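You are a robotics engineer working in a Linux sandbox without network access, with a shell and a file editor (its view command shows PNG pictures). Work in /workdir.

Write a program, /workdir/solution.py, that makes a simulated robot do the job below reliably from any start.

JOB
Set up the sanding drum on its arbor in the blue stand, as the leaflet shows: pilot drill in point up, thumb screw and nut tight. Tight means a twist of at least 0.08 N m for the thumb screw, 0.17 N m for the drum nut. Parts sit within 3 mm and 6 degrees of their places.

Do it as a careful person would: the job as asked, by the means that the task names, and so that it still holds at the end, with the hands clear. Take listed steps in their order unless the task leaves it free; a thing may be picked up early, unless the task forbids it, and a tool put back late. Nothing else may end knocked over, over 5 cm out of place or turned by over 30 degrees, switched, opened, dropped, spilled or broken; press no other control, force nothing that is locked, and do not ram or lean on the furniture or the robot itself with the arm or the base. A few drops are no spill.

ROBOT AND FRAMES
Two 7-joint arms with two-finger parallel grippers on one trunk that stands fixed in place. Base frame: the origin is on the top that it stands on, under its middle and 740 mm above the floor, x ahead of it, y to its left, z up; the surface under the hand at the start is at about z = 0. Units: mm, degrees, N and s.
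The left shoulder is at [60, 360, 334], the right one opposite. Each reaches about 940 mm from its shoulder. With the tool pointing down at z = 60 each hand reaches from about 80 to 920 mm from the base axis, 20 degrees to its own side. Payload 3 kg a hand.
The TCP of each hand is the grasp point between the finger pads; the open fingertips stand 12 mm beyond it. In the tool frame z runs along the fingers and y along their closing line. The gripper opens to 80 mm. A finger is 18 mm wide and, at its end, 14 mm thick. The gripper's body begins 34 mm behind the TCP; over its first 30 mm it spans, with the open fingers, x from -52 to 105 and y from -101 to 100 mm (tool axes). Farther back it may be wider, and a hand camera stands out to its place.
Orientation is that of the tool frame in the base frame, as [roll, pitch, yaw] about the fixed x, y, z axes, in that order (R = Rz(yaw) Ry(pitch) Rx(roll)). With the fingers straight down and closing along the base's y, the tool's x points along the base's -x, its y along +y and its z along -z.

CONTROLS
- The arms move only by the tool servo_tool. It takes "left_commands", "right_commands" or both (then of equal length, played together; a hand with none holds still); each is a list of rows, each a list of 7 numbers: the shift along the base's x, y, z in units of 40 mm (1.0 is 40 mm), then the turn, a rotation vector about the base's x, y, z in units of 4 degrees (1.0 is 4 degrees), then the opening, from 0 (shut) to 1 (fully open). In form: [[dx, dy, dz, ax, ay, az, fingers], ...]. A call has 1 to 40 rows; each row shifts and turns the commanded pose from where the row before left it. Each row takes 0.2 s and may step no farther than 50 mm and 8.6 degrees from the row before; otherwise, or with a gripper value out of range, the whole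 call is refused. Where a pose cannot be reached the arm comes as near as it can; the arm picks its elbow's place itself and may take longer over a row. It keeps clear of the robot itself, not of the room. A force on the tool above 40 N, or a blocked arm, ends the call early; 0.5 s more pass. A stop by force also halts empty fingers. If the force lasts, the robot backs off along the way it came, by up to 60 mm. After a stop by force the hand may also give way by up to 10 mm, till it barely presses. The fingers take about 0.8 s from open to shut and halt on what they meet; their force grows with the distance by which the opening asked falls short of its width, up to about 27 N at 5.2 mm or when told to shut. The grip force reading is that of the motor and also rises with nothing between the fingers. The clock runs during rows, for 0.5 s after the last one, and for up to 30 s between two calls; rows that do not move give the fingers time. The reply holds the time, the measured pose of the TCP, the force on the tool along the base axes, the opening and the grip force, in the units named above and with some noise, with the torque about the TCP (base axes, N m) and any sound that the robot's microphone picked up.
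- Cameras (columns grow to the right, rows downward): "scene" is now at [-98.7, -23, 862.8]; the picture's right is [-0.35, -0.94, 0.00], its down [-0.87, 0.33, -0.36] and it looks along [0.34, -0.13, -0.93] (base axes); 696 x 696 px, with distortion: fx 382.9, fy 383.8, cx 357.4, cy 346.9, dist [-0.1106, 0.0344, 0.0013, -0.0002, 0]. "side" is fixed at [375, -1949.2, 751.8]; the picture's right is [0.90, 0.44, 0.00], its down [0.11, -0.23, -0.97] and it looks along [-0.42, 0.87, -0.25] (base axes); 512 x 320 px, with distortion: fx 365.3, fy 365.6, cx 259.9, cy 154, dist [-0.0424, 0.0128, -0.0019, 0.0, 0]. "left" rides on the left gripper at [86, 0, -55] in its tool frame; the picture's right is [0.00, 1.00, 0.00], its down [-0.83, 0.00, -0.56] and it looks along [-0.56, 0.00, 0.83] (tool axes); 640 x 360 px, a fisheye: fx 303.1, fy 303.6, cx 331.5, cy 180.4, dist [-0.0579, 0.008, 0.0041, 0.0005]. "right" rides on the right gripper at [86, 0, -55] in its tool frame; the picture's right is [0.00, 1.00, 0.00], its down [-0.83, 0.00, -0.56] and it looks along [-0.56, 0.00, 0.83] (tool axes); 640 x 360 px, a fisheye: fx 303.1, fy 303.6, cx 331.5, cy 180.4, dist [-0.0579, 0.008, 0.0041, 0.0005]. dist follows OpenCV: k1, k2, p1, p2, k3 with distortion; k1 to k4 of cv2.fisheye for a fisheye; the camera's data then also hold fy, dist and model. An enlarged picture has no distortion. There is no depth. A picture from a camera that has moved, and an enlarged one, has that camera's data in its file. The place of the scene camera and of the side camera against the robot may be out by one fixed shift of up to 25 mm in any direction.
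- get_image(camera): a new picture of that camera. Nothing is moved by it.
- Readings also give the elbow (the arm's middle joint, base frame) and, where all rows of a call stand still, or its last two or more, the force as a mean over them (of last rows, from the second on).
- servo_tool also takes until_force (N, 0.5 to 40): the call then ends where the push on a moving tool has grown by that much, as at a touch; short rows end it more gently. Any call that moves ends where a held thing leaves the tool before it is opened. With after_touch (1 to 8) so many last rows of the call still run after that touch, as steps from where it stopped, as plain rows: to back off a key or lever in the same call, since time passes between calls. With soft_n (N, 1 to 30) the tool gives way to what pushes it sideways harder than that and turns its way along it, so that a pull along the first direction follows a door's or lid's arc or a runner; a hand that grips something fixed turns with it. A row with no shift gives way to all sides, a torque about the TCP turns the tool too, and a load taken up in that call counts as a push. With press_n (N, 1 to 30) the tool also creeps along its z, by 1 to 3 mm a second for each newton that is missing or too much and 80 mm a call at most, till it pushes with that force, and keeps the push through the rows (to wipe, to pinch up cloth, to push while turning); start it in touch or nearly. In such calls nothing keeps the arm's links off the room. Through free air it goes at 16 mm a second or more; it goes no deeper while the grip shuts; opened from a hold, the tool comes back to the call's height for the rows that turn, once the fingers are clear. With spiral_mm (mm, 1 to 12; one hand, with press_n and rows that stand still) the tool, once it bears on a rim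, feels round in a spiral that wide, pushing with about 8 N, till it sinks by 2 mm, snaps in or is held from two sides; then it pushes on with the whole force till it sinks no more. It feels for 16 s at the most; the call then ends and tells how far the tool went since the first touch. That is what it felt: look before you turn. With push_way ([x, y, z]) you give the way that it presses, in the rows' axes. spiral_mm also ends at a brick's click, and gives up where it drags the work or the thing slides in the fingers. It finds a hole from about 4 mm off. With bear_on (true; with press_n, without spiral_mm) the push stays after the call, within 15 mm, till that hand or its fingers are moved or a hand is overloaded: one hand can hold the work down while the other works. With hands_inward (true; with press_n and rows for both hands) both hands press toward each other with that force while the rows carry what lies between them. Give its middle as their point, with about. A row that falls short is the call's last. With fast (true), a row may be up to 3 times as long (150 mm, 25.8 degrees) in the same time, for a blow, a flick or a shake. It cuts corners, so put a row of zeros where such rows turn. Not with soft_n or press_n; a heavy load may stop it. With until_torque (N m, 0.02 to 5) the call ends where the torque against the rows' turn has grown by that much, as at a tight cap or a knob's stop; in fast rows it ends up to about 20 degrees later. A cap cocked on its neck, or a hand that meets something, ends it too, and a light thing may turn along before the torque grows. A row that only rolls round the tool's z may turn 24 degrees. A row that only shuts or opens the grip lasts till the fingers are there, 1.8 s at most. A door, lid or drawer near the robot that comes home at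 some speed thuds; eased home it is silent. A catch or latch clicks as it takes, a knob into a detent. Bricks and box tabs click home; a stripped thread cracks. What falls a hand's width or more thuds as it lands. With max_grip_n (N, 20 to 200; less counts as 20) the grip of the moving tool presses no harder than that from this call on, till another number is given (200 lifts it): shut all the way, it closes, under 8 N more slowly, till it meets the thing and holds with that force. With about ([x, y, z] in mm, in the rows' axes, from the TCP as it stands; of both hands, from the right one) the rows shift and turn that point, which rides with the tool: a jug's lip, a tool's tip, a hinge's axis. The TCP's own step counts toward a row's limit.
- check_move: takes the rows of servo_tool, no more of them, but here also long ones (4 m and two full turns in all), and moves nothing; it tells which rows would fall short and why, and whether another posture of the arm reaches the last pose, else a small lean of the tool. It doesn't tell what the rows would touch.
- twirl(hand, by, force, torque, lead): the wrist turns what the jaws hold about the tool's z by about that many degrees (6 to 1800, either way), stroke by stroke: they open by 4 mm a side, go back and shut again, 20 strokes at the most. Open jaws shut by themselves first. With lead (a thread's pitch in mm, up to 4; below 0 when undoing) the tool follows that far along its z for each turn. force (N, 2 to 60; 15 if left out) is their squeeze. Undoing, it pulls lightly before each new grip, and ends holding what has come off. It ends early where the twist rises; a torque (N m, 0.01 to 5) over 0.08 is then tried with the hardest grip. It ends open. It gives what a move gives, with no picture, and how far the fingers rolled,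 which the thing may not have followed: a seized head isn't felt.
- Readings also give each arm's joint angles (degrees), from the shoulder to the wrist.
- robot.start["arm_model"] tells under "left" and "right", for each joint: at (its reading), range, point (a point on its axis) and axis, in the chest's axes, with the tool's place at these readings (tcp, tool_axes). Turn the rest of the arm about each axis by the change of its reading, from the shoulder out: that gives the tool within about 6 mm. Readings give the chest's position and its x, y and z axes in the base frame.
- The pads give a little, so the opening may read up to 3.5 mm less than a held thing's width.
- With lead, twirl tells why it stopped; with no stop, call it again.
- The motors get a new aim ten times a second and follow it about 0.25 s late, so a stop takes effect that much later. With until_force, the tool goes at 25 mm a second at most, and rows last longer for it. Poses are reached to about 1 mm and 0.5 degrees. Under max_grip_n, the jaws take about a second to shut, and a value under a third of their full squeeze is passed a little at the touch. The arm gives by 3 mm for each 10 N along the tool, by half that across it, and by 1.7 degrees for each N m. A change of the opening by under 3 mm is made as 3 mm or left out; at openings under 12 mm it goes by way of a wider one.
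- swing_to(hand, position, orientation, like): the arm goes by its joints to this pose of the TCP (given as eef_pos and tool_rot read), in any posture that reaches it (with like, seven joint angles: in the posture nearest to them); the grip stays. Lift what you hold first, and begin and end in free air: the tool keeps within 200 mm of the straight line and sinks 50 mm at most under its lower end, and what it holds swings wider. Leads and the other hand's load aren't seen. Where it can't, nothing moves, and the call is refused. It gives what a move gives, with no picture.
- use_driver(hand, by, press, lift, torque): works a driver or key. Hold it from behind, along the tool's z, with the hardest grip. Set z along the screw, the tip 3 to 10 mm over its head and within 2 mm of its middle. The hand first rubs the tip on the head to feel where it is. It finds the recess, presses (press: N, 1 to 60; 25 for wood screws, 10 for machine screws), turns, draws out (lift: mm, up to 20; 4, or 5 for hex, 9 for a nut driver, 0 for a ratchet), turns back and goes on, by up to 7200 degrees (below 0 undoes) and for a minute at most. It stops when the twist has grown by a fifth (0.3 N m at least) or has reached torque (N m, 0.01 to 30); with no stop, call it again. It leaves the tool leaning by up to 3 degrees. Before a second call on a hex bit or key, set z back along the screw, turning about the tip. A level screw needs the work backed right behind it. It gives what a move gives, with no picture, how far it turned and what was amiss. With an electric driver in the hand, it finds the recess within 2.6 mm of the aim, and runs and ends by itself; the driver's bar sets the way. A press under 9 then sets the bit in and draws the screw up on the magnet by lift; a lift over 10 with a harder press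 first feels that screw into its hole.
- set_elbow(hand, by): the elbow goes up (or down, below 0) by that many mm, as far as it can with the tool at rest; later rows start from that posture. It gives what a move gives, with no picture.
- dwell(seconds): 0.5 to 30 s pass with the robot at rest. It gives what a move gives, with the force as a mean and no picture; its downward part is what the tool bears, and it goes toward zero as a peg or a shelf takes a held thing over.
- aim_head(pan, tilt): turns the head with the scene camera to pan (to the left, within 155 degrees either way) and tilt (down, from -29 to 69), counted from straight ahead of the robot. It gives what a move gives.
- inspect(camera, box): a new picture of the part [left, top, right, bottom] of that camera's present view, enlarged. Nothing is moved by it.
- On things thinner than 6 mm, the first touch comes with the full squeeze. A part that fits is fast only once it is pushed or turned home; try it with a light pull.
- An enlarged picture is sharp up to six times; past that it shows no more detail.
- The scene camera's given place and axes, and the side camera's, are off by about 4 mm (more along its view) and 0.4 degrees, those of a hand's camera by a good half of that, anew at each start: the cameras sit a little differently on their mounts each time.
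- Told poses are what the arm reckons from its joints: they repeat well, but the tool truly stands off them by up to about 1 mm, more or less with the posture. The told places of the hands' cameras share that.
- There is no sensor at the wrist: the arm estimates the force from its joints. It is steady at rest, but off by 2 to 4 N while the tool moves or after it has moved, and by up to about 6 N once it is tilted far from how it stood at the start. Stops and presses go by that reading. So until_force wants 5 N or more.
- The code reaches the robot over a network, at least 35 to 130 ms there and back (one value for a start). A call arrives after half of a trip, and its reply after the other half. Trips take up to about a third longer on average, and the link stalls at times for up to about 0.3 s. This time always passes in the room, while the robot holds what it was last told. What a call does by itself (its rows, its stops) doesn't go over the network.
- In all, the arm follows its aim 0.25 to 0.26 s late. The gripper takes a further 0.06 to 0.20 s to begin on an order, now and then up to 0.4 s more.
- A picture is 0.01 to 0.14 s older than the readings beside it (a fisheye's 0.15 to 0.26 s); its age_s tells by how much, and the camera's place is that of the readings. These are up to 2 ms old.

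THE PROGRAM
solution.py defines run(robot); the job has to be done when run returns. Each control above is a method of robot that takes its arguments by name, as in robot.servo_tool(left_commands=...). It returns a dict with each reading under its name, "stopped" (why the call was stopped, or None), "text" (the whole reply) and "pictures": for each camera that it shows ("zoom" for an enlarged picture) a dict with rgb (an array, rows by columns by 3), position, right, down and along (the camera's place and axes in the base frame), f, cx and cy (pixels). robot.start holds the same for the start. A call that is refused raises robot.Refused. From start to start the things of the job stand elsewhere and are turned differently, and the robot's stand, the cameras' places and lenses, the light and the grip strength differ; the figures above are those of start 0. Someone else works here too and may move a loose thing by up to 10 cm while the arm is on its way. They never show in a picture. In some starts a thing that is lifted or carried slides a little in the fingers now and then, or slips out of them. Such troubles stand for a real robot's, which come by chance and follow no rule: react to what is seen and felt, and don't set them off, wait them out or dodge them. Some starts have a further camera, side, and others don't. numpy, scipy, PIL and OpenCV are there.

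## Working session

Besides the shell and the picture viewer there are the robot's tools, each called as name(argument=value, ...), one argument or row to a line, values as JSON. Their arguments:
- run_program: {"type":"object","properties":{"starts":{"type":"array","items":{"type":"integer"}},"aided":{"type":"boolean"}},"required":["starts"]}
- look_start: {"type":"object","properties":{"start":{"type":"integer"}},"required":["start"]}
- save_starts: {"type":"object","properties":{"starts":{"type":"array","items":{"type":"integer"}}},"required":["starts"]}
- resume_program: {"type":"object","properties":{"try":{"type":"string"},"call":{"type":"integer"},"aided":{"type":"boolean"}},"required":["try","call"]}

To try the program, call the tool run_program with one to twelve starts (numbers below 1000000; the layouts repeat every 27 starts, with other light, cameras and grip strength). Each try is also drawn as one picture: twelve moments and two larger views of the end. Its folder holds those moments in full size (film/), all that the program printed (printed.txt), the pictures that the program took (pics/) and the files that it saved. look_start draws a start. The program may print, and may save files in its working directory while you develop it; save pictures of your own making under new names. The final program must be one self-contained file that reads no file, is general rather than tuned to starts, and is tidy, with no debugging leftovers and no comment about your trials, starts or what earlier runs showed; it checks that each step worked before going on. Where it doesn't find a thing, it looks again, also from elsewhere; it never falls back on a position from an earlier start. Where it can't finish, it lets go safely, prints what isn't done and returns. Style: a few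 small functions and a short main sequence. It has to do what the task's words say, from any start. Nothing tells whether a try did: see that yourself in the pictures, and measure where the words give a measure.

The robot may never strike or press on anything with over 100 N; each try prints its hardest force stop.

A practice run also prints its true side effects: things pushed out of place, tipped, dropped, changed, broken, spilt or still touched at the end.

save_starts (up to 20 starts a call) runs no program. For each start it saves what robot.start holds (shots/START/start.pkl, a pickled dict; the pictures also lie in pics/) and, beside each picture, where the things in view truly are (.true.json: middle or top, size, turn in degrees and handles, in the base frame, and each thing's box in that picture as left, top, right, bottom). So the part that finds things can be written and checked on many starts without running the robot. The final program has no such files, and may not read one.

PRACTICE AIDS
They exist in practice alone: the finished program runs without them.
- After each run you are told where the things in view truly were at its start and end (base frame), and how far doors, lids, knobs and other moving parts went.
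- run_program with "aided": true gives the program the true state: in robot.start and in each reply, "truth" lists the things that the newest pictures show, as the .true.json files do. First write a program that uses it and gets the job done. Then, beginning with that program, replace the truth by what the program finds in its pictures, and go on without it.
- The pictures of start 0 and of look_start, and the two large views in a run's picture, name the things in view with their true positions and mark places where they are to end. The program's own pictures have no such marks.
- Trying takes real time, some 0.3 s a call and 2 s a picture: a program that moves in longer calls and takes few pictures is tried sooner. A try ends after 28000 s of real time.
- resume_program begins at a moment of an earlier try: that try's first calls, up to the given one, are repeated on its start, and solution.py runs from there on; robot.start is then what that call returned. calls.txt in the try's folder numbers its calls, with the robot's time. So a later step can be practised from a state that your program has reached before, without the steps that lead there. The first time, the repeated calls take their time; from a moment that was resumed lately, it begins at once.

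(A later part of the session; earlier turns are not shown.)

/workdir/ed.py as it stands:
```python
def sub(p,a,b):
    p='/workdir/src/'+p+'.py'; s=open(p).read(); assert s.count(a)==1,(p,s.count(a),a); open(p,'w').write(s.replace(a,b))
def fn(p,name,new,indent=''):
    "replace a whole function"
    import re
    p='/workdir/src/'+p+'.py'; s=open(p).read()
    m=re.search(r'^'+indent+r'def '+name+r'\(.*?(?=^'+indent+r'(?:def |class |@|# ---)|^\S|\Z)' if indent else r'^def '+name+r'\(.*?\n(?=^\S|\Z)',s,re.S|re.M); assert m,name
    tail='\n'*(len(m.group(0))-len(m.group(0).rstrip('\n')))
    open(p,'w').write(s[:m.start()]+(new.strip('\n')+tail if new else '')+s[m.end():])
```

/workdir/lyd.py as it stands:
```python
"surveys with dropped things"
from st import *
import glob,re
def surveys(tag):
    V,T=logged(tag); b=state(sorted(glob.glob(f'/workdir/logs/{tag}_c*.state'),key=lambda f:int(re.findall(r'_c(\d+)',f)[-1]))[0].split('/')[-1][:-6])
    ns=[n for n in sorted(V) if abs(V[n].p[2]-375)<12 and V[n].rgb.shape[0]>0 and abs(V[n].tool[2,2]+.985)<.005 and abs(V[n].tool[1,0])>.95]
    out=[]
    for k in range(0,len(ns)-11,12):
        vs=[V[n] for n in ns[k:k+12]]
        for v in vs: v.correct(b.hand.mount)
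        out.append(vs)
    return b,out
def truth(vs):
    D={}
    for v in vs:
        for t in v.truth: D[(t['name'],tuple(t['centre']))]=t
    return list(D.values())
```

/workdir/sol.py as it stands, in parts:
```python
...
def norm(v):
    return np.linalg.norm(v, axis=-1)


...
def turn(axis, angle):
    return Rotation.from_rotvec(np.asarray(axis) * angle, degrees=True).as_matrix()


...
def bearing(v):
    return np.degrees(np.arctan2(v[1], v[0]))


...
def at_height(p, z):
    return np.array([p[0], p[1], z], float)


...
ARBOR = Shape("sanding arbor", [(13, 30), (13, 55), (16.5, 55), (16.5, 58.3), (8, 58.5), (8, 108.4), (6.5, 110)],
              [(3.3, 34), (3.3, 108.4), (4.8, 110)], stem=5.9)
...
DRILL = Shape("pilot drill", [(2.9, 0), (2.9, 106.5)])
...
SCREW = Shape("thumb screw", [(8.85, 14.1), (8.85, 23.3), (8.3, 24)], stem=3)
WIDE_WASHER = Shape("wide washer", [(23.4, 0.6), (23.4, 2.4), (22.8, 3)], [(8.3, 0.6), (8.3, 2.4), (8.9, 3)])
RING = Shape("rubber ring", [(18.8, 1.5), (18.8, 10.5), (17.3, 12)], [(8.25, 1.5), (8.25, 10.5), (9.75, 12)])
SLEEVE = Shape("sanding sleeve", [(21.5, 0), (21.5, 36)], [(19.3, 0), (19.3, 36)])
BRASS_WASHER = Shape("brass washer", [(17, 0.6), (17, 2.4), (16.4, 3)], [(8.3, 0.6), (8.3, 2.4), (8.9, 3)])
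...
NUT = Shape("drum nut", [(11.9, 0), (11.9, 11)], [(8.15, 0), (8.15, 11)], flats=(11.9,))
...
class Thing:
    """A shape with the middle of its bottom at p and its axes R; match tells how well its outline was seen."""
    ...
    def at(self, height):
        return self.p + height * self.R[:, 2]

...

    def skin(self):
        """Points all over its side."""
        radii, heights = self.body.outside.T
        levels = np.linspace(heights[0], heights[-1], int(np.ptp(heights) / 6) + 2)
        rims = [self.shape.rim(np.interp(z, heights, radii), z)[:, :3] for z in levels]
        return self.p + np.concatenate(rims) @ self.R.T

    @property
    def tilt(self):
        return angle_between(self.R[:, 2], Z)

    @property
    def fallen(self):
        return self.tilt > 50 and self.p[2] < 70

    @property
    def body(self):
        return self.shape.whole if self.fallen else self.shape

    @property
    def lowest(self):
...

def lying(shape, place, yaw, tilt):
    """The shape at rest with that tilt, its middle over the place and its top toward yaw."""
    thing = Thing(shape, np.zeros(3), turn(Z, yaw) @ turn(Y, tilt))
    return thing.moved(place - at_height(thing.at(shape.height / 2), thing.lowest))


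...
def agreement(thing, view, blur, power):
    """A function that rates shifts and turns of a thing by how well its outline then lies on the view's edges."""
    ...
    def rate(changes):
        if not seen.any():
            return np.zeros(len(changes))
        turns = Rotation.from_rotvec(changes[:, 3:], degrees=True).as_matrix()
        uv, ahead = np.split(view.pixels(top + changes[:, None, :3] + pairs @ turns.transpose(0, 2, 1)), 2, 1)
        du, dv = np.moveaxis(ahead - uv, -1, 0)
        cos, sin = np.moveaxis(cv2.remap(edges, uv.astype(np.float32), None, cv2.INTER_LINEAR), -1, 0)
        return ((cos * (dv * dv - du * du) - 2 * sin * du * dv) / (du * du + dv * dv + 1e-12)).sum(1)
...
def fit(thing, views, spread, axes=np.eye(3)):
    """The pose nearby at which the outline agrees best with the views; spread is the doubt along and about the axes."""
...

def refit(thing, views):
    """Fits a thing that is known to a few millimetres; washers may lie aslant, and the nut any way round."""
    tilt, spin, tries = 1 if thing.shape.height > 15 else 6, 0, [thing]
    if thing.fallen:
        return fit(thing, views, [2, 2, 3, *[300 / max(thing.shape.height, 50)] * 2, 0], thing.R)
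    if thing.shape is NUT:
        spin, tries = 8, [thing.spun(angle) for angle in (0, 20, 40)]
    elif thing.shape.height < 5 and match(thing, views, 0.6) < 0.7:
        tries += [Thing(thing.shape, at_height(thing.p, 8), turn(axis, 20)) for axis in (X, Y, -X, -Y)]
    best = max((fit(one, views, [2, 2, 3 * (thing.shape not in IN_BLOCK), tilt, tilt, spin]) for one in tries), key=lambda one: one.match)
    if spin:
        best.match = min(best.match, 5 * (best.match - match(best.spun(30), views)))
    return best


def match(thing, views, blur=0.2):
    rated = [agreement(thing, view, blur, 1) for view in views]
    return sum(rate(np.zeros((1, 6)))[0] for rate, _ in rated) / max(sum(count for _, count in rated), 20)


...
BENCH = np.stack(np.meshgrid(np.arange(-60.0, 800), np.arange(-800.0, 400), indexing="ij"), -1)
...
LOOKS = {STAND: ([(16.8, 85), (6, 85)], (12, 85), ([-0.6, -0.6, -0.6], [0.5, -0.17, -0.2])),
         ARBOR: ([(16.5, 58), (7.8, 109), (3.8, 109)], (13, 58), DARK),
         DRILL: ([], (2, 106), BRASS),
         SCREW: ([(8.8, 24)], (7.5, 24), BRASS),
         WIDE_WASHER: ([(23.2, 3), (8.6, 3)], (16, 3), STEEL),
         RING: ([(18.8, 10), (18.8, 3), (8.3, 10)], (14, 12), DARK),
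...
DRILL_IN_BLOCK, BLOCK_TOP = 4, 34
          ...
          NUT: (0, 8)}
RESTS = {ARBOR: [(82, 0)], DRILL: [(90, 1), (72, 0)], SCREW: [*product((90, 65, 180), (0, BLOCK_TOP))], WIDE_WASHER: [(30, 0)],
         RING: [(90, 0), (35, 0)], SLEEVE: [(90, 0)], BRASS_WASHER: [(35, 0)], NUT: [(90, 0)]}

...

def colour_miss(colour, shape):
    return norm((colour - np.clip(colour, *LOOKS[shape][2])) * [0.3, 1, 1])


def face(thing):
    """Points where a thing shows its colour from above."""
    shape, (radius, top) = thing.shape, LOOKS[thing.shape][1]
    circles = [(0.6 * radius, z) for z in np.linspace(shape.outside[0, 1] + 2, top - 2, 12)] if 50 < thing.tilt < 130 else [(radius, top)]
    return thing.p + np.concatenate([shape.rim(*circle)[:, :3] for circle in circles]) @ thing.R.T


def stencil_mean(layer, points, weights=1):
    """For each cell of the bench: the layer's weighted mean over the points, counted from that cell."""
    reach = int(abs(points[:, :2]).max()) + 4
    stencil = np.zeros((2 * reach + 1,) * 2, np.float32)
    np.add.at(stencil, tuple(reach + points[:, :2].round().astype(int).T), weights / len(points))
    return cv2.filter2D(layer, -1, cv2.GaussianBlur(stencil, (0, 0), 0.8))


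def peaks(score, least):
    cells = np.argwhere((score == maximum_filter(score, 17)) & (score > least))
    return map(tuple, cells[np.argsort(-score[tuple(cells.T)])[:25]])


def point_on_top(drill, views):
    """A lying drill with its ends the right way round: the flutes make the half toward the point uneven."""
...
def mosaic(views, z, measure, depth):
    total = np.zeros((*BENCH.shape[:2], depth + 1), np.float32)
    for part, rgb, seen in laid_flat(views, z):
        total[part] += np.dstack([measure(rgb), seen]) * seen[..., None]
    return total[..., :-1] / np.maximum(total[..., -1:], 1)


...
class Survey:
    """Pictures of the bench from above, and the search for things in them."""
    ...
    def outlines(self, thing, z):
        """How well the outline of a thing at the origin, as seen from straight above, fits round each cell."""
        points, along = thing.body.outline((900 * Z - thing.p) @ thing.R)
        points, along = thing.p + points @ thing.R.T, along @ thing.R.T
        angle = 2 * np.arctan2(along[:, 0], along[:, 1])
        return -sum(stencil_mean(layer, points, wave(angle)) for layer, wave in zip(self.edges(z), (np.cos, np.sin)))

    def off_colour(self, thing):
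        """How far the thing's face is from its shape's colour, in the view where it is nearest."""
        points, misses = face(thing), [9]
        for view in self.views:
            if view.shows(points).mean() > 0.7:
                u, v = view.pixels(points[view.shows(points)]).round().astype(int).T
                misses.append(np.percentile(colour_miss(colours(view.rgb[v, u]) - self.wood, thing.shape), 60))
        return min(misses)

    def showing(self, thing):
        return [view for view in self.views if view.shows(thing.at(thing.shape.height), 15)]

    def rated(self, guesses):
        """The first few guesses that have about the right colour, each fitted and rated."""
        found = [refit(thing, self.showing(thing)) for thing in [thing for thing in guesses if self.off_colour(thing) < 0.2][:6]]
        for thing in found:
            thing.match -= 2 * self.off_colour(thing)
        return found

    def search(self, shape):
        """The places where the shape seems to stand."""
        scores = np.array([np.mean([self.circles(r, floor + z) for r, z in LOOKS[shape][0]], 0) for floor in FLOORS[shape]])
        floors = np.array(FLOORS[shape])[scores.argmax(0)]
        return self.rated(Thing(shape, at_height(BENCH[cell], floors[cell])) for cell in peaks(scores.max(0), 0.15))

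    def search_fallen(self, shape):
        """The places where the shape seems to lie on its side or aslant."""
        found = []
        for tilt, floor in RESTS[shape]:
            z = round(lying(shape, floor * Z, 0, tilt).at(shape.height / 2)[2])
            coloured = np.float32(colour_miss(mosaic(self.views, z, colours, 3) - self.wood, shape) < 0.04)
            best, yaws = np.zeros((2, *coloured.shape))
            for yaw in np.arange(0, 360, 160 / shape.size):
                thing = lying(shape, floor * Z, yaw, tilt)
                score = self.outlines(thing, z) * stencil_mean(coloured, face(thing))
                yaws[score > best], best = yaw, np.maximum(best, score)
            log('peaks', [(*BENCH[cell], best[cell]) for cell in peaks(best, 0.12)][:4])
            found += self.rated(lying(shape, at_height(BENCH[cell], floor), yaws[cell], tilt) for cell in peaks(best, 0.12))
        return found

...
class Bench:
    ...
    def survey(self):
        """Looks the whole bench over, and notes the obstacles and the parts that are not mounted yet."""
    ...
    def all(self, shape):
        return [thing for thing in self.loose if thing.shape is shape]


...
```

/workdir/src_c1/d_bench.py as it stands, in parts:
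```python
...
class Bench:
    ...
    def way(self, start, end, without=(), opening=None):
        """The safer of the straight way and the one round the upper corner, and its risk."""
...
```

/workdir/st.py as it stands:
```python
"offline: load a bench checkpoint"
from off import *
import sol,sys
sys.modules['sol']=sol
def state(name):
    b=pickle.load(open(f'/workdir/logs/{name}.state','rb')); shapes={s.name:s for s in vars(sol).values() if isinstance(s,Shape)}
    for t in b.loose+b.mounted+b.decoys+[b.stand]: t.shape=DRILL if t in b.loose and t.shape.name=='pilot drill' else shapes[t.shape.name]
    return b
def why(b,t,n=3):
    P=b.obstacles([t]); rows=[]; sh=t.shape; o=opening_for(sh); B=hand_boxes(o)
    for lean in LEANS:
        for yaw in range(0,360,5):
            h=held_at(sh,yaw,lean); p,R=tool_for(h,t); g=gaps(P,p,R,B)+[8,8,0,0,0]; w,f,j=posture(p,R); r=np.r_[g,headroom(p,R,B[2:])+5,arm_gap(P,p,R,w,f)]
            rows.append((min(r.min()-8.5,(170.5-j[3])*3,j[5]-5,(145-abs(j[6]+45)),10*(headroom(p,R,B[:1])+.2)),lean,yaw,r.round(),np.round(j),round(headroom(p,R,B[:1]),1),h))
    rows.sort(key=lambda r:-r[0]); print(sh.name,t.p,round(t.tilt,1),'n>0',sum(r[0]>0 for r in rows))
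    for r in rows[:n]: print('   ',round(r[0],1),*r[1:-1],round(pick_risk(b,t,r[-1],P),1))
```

View /workdir/v/a.png

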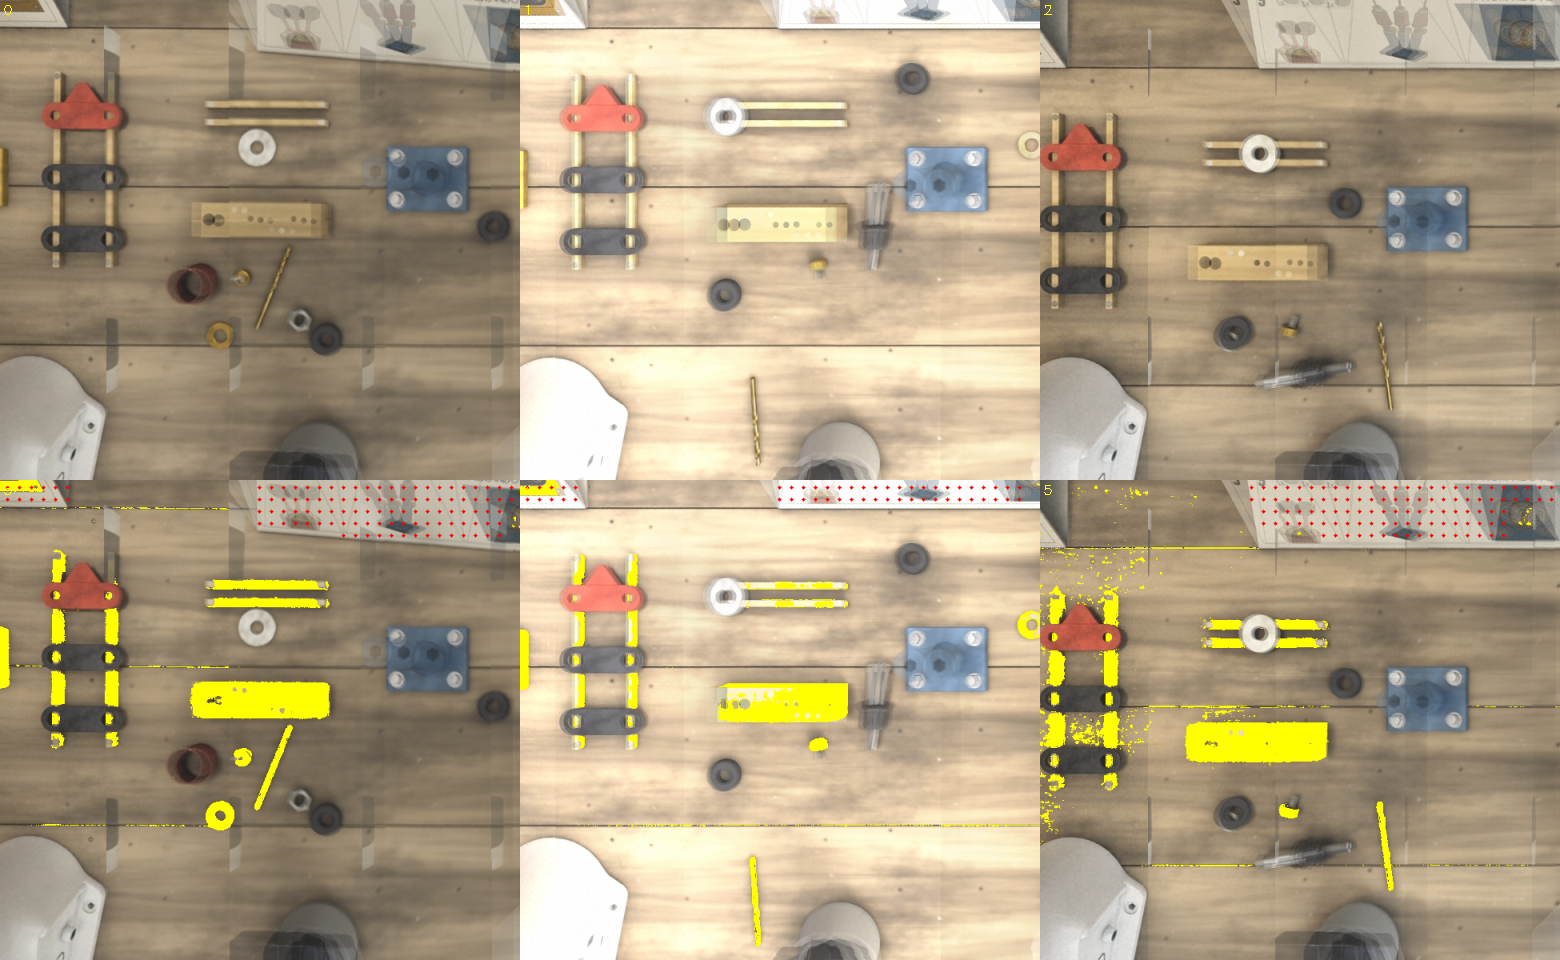

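```bash
cd /workdir && cat > /tmp/e.py <<'EOF'
from ed import *
fn('c_survey','search_fallen','''
    def search_fallen(self, shape, first):
        """The places where the shape seems to lie on its side or aslant; what the first survey showed there too counts less."""
        found = []
        for tilt, floor in RESTS[shape]:
            z = round(lying(shape, floor * Z, 0, tilt).at(shape.height / 2)[2])
            now, then = (mosaic(survey.views, z, colours, 3) - survey.wood for survey in (self, first))
            new = colour_miss(now, minimum_filter(then, (11, 11, 1)), maximum_filter(then, (11, 11, 1))) > 0.025
            coloured = np.float32((colour_miss(now, *LOOKS[shape][2]) < 0.04) * (0.3 + 0.7 * new))
            best, yaws = np.zeros((2, *coloured.shape))
            for yaw in np.arange(0, 360, 160 / shape.size):
                thing = lying(shape, floor * Z, yaw, tilt)
                score = self.outlines(thing, z) * stencil_mean(coloured, face(thing))
                yaws[score > best], best = yaw, np.maximum(best, score)
            found += [lying(shape, at_height(BENCH[cell], floor), yaws[cell], tilt, best[cell]) for cell in peaks(best, 0.08)]
        found.sort(key=lambda thing: -thing.match)
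        return found[:8], self.rated(found[:8])
''','    ')
sub('c_survey','''def colour_miss(colour, shape):
    return norm((colour - np.clip(colour, *LOOKS[shape][2])) * [0.3, 1, 1])''','''def colour_miss(colour, low, high):
    return norm((colour - np.clip(colour, low, high)) * [0.3, 1, 1])''')
sub('c_survey','- self.wood, thing.shape), 60))','- self.wood, *LOOKS[thing.shape][2]), 60))')
sub('b_shapes','def lying(shape, place, yaw, tilt):','def lying(shape, place, yaw, tilt, match=0.0):')
sub('b_shapes','turn(Z, yaw) @ turn(Y, tilt))','turn(Z, yaw) @ turn(Y, tilt), match)')
EOF
PYTHONPATH=. python3 /tmp/e.py; cat > /tmp/t.py <<'EOF'
import sys; sys.path.insert(0,'/workdir')
from lyd import *
for L in map(int,sys.argv[1:]):
    b,S=surveys(f'd2_{L}'); s0=Survey(S[0])
    for k in (1,2):
      s=Survey(S[k]); T=truth(S[k])
      for sh in (ARBOR,DRILL,SCREW)+(RING,)*(L==12):
        t0=time.time(); G,F=s.search_fallen(sh,s0); tt=[t for t in T if t['name']==sh.name]; out=[]; nf=0
        for g in G[:5]:
            f=point_on_top(refit(g,s.showing(g)),s.showing(g))
            c=f.at(55 if sh is DRILL else sh.height/2); t=min(tt,key=lambda t:norm(c-t['centre'])) if tt else dict(centre=np.zeros(3)); e=c-t['centre']; nf+=norm(e)>=25
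            if norm(e)<25 and len(out)<3 or nf==1 and norm(e)>=25: out.append(f"s{g.match:.2f} m{f.match:.2f} "+(f"t{f.tilt:.0f} y{bearing(f.R[:,2]):.0f} e{e.round(0)}" if norm(e)<25 else f"F{c.round()}"))
        print(L,k,sh.name[-5:],[t['tilt'] for t in tt],' | '.join(out),flush=True)
EOF
(python3 /tmp/t.py 0 2 5 > o1.txt 2>&1 &  sleep 2; python3 /tmp/t.py 8 12 15 > o2.txt 2>&1; wait); cat o1.txt o2.txt | sed 's/  */ /g; s/\.\([] ]\)/\1/g'
```

```text
0 1 arbor [0] s0.21 m0.21 F[ 610 -730 20]
0 1 drill [90] s0.62 m0.67 t91 y-23 e[2 0 2] | s0.36 m0.49 t74 y-27 e[-2 -1 14] | s0.29 m0.00 F[ 738 -710 5]
0 1 screw [180] s0.46 m0.37 F[382 249 47]
0 2 arbor [0] s0.21 m0.23 F[ 632 -652 25]
0 2 drill [90] s0.64 m0.65 t90 y-23 e[2 1 1] | s0.38 m0.49 t107 y-23 e[ 8 -2 9] | s0.33 m0.00 F[ 800 -654 5]
0 2 screw [180] s0.39 m0.61 t178 y177 e[ 0 1 -2] | s0.29 m0.32 F[ 642 -711 7]
2 1 arbor [0] s0.17 m0.19 F[ 576 -730 21]
2 1 drill [90] s0.52 m0.52 t87 y-118 e[-1 -1 -2] | s0.37 m0.47 t112 y-122 e[5 7 6] | s0.27 m0.68 F[ 775 -713 3]
2 1 screw [109] s0.46 m0.46 F[450 248 46]
2 2 arbor [0] s0.19 m0.21 F[ 632 -649 24]
2 2 drill [90] s0.57 m0.61 t88 y-119 e[-1 -0 -2] | s0.42 m0.49 t109 y-127 e[7 5 8] | s0.25 m0.00 F[ 775 -726 5]
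2 2 screw [109] s0.35 m0.27 F[161 -83 13]
5 1 arbor [82] s0.32 m0.52 t86 y-7 e[1 0 3] | s0.18 m0.25 F[ 468 -790 22]
5 1 drill [90] s0.50 m0.72 t89 y-176 e[1 0 1] | s0.45 m0.55 F[ 505 -732 18] | s0.36 m0.53 t109 y180 e[14 -1 10]
5 1 screw [90] s0.48 m0.44 F[452 248 47] | s0.41 m0.51 t97 y12 e[-0 1 1]
5 2 arbor [82] s0.32 m0.44 t82 y-8 e[1 1 0] | s0.19 m0.19 F[ 630 -648 23]
5 2 drill [90] s0.49 m0.71 t89 y-176 e[ 1 -0 1] | s0.45 m0.53 F[ 556 -657 3]
5 2 screw [90] s0.41 m0.46 t169 y148 e[8 1 6] | s0.40 m0.40 F[ 800 -644 10]
8 1 arbor [82] s0.29 m0.44 t81 y-94 e[-2 -1 -4] | s0.17 m0.09 F[104 -8 23]
8 1 drill [82] s0.65 m0.71 t89 y86 e[-2 -1 -8] | s0.62 m0.70 t74 y81 e[ 3 -3 6] | s0.46 m0.00 F[ 773 -645 5]
8 1 screw [64] s0.40 m0.53 t167 y64 e[ 4 -4 2] | s0.37 m0.27 F[171 -21 7] | s0.35 m0.56 t48 y-177 e[10 -3 -3]
8 2 arbor [82] s0.25 m0.40 t81 y-94 e[-1 -2 -2] | s0.19 m0.07 F[109 -11 18]
8 2 drill [82] s0.65 m0.70 t88 y87 e[-3 -1 -6] | s0.60 m0.61 t73 y80 e[-1 0 9] | s0.48 m0.55 F[ 557 -663 6]
8 2 screw [64] s0.42 m0.48 t175 y92 e[ 5 -5 5] | s0.39 m0.37 F[164 -20 6]
12 1 arbor [82] s0.16 m0.15 F[157 135 17] | s0.15 m0.37 t82 y96 e[-0 2 -1]
12 1 drill [90] s0.55 m0.57 t88 y8 e[-2 1 -0] | s0.32 m0.00 F[ 774 -634 5] | s0.26 m0.45 t110 y-178 e[-8 -2 10]
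12 1 screw [90] s0.31 m0.21 F[ 87 -24 7] | s0.30 m0.50 t91 y158 e[-0 1 -1] | s0.30 m0.34 t160 y121 e[-8 4 -1]
12 1 ring [0, 33, 0] s0.69 m0.80 F[ 786 -639 19] | s0.42 m0.48 t11 y156 e[0 2 1]
12 2 arbor [82] s0.19 m0.39 t83 y96 e[ 1 1 -0] | s0.14 m0.12 F[158 139 16] | s0.13 m0.17 t75 y-76 e[ 7 -20 -4]
12 2 drill [90] s0.50 m0.57 t90 y9 e[2 0 0] | s0.39 m0.00 F[ 798 -667 5]
12 2 screw [90] s0.30 m0.25 F[ 88 -25 8] | s0.28 m0.50 t90 y160 e[ 1 0 -0]
12 2 ring [0, 33, 0] s0.65 m0.70 F[ 778 -677 19]
15 1 arbor [0] s0.19 m0.19 F[ 577 -728 19]
15 1 drill [90] s0.60 m0.67 t89 y-56 e[-2 -1 -2] | s0.48 m0.60 t111 y-58 e[ 3 -4 10] | s0.27 m0.68 F[ 771 -712 0]
15 1 screw [180] s0.49 m0.37 F[383 248 48]
15 2 arbor [0] s0.21 m0.23 F[ 630 -648 23]
15 2 drill [90] s0.62 m0.68 t90 y-56 e[-2 -2 -2] | s0.48 m0.50 t110 y-60 e[ 3 -3 11] | s0.23 m0.00 F[ 794 -726 5]
15 2 screw [180] s0.39 m0.65 t177 y147 e[-1 -3 -1] | s0.33 m0.22 F[184 107 10]
```

```bash
cd /workdir && cat > /tmp/e.py <<'EOF'
from ed import *
fn('c_survey','search_fallen','''
    def fallen(self, shape, first):
        """The places where the shape seems to lie on its side, the best first; what the first survey showed too hardly counts."""
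        found = []
        for tilt, floor in RESTS.get(shape, ()):
            z = round(lying(shape, floor * Z, 0, tilt).middle[2])
            now, then = (mosaic(survey.views, z, colours, 3) - survey.wood for survey in (self, first))
            new = colour_miss(now, minimum_filter(then, (11, 11, 1)), maximum_filter(then, (11, 11, 1))) > 0.025
            new &= then[..., 0] > -first.wood[0]
            coloured = np.float32((colour_miss(now, *LOOKS[shape][2]) < 0.04) * (0.15 + 0.85 * new))
            best, yaws = np.zeros((2, *coloured.shape))
            for yaw in np.arange(0, 360, 160 / shape.size):
                thing = lying(shape, floor * Z, yaw, tilt)
                score = self.outlines(thing, z) * stencil_mean(coloured, face(thing))
                yaws[score > best], best = yaw, np.maximum(best, score)
            found += [lying(shape, at_height(BENCH[cell], floor), yaws[cell], tilt, best[cell]) for cell in peaks(best, 0.1)]
        return sorted(found, key=lambda thing: -thing.match)
''','    ')
sub('c_survey','''RESTS = {ARBOR: [(82, 0)], DRILL: [(90, 1), (72, 0)], SCREW: [*product((90, 65, 180), (0, BLOCK_TOP))], WIDE_WASHER: [(30, 0)],
         RING: [(90, 0), (35, 0)], SLEEVE: [(90, 0)], BRASS_WASHER: [(35, 0)], NUT: [(90, 0)]}''',
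'''RESTS = {ARBOR: [(82, 0)], DRILL: [(90, 1), (72, 0)], SCREW: [*product((80, 180), (0, BLOCK_TOP))], RING: [(90, 0)], SLEEVE: [(90, 0)],
         NUT: [(90, 0)]}''')
sub('b_shapes','''    @property
    def fallen(self):''','''    @property
    def middle(self):
        return self.at(self.shape.height - np.ptp(self.shape.outside[:, 1]) / 2)

    @property
    def fallen(self):''')
sub('b_shapes','at_height(thing.at(shape.height / 2), thing.lowest)','at_height(thing.middle, thing.lowest)')
sub('b_shapes','''        return fit(thing, views, [2, 2, 3, *[300 / max(thing.shape.height, 50)] * 2, 0], thing.R)
''','''        return refit_fallen(thing, views)
''')
sub('b_shapes','''thing.shape.height < 5 and match(thing''','''thing.shape.height < 15 and match(thing''')
sub('b_shapes','''def refit(thing, views):''','''def best_shift(thing, views, shifts, blur):
    """The thing at whichever of the shifts its outline fits best."""
    rated = [agreement(thing, view, blur, 1) for view in views]
    rating = sum(rate(np.pad(shifts, [(0, 0), (0, 3)])) for rate, _ in rated) / max(sum(count for _, count in rated), 20)
    return Thing(thing.shape, thing.p + shifts[rating.argmax()], thing.R, rating.max())


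def refit_fallen(thing, views):
    """Fits a thing that has fallen over; a long one may be higher at either end, and a short one lie any way."""
    shape, place, yaw = thing.shape, at_height(thing.middle, thing.lowest), bearing(thing.R[:, 2])
    if shape.size > 30:
        poses = product((yaw,), (72, 78, 84, 90, 96, 102, 108))
    else:
        poses = [(0, 180), *product(range(0, 360, 15), (65, 90, 110))][shape is not SCREW:]
    shifts = np.mgrid[-6:7:1.5, -6:7:1.5, -4:5:2].reshape(3, -1).T
    tries = [best_shift(one, views, shifts, 0.8) for one in (thing, *[lying(shape, place, *pose) for pose in poses])]
    tilt = min(150 / shape.height, 5)
    tries = [fit(one, views, [1, 1, 2, tilt, tilt, 0], one.R) for one in sorted(tries, key=lambda one: -one.match)[:4]]
    return max(tries, key=lambda one: one.match)


def refit(thing, views):''')
EOF
PYTHONPATH=. python3 /tmp/e.py; cat > /tmp/t.py <<'EOF'
import sys; sys.path.insert(0,'/workdir')
from lyd import *
for L in map(int,sys.argv[1:]):
    b,S=surveys(f'd2_{L}'); s0=Survey(S[0]); tree=cKDTree(b.fixed[:,:2])
    for k in (1,2):
      s=Survey(S[k]); T=truth(S[k])
      for sh in (ARBOR,DRILL,SCREW)+(RING,)*(L==12):
        t0=time.time(); tt=[t for t in T if t['name']==sh.name]; out=[]; nf=0
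        if sh is RING:
            print(L,k,[(f.p.round(),round(f.tilt),round(f.match,2)) for f in s.search(RING) if f.match>.3]); continue
        G=[g for g in s.fallen(sh,s0) if (abs(g.middle-b.stand.p)<[330,430,99]).all() and tree.query(g.middle[:2])[0]>12 and (g.lowest<20 or norm((b.block-g.middle)[:,:2]).min()<45)]
        for f in sorted(s.rated(G[:3]),key=lambda f:-f.match):
            f=point_on_top(f,s.showing(f))
            c=f.at(55 if sh is DRILL else sh.height/2); t=min(tt,key=lambda t:norm(c-t['centre'])) if tt else dict(centre=np.zeros(3)); e=c-t['centre']; nf+=norm(e)>=25
            if norm(e)<25 and len(out)<2 or nf==1 and norm(e)>=25: out.append(f"m{f.match:.2f} "+(f"t{f.tilt:.0f} y{bearing(f.R[:,2]):.0f} e{e.round(0)}" if norm(e)<25 else f"F{c.round()}"))
        if out or tt[0]['tilt']: print(L,k,sh.name[-5:],[t['tilt'] for t in tt],' | '.join(out),flush=True)
EOF
(python3 /tmp/t.py 0 2 5 > o1.txt 2>&1 &  sleep 2; python3 /tmp/t.py 8 12 15 > o2.txt 2>&1; wait); cat o1.txt o2.txt | sed 's/  */ /g; s/\.\([] ]\)/\1/g; s/np.float64//g;s/array//g'
```

```text
0 1 arbor [0] m0.21 F[ 519 -405 22]
0 1 drill [90] m0.67 t91 y-23 e[2 0 2] | m0.67 t90 y-23 e[2 0 2] | m0.25 F[345 149 10]
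0 1 screw [180] m0.62 t176 y127 e[ 0 1 -1] | m0.27 F[195 52 13]
0 2 arbor [0] m0.13 F[176 14 8]
0 2 drill [90] m0.72 F[425 40 9] | m0.66 t90 y-22 e[2 0 1]
0 2 screw [180] m0.56 t179 y-166 e[ 0 1 -2] | m0.03 F[196 53 3]
2 1 arbor [0] m0.24 F[ 492 -121 18]
2 1 drill [90] m0.78 F[446 51 8] | m0.61 t84 y-116 e[ 1 -1 3]
2 1 screw [109] m0.45 t101 y-161 e[-0 -0 -2] | m0.45 t58 y-130 e[-1 3 -7] | m0.32 F[160 -81 9]
2 2 arbor [0] m0.22 F[ 481 -123 24]
2 2 drill [90] m0.61 t89 y-119 e[-2 -0 -4] | m0.58 F[323 86 2]
2 2 screw [109] m0.43 t69 y16 e[-11 -4 -7] | m0.38 F[ 160 -104 5]
5 1 arbor [82] m0.53 t95 y-5 e[ 0 -5 -5] | m0.19 F[229 128 16]
5 1 drill [90] m0.77 F[446 65 13] | m0.71 t89 y-176 e[1 0 1]
5 1 screw [90] m0.53 t53 y-4 e[-2 2 -7] | m0.53 t53 y-4 e[-2 2 -7] | m0.43 F[313 96 39]
5 2 arbor [82] m0.42 t81 y-7 e[1 1 0] | m0.19 F[206 136 14]
5 2 drill [90] m0.69 t89 y-176 e[ 1 -0 1] | m0.68 t89 y-176 e[ 2 -0 2] | m0.66 F[324 85 10]
5 2 screw [90] m0.51 t93 y10 e[0 1 1] | m0.51 t92 y10 e[1 1 1] | m0.27 F[314 16 38]
8 1 arbor [82] m0.44 t81 y-94 e[-2 -0 -5] | m0.22 t102 y88 e[ 4 -5 1] | m0.15 F[96 1 21]
8 1 drill [82] m0.79 F[425 102 6] | m0.72 t80 y84 e[-0 -2 -1]
8 1 screw [64] m0.58 t68 y-34 e[ 0 0 -1] | m0.58 t68 y-34 e[ 0 0 -1] | m0.02 F[169 25 10]
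8 2 arbor [82] m0.40 t85 y-96 e[-2 -1 -4] | m0.22 t102 y88 e[ 4 -2 0] | m0.14 F[107 -16 23]
8 2 drill [82] m0.69 t83 y85 e[-1 -1 -3] | m0.68 t89 y87 e[-2 -1 -5] | m0.64 F[324 134 12]
8 2 screw [64] m0.60 t68 y-29 e[ 1 -1 0] | m0.33 F[167 31 4]
12 1 arbor [82] m0.36 t84 y97 e[-1 3 -2] | m0.17 F[162 140 19]
12 1 drill [90] m0.57 t91 y7 e[3 1 1] | m0.56 t84 y7 e[-3 1 1] | m0.43 F[301 302 8]
12 1 screw [90] m0.50 t90 y157 e[ 0 1 -1] | m0.46 t92 y156 e[ 1 1 -0] | m0.08 F[ 75 -27 6]
12 1 [(([ 374., -277., -8]), 5, (0.39)), (([ 243., -298., -1]), 5, (0.68)), (([325., 16., 0]), 3, (0.66)), (([167., 154., 9]), 20, (0.65)), (([ 332., -118., -0]), 16, (0.31))]
12 2 arbor [82] m0.39 t83 y97 e[2 1 0] | m0.17 t77 y-77 e[ 10 -21 1] | m0.15 F[162 141 15]
12 2 drill [90] m0.60 t87 y8 e[-2 0 -1] | m0.57 t90 y9 e[2 0 1] | m0.19 F[103 -88 7]
12 2 screw [90] m0.49 t92 y161 e[ 1 0 -1] | m0.49 t92 y161 e[ 1 0 -1] | m0.21 F[251 65 41]
12 2 [(([ 373., -279., -7]), 8, (0.34)), (([325., 16., -0]), 2, (0.62)), (([ 241., -298., -0]), 9, (0.61)), (([167., 153., 9]), 22, (0.62)), (([ 417., -414., 14]), 22, (0.49))]
15 1 arbor [0] m0.18 F[143 144 22]
15 1 drill [90] m0.69 t97 y-55 e[ 0 -4 -0] | m0.67 t90 y-56 e[-2 -1 -3] | m0.42 F[344 155 -3]
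15 1 screw [180] m0.60 t177 y155 e[-2 -2 -1] | m0.59 F[ 402 -273 1]
15 2 arbor [0] m0.19 F[150 133 26]
15 2 drill [90] m0.69 t91 y-55 e[-2 -2 -3] | m0.68 t91 y-56 e[-2 -2 -3] | m0.54 F[324 51 17]
15 2 screw [180] m0.61 t178 y147 e[-1 -3 -1] | m0.59 t179 y102 e[-0 -3 -0] | m0.08 F[235 74 10]
```

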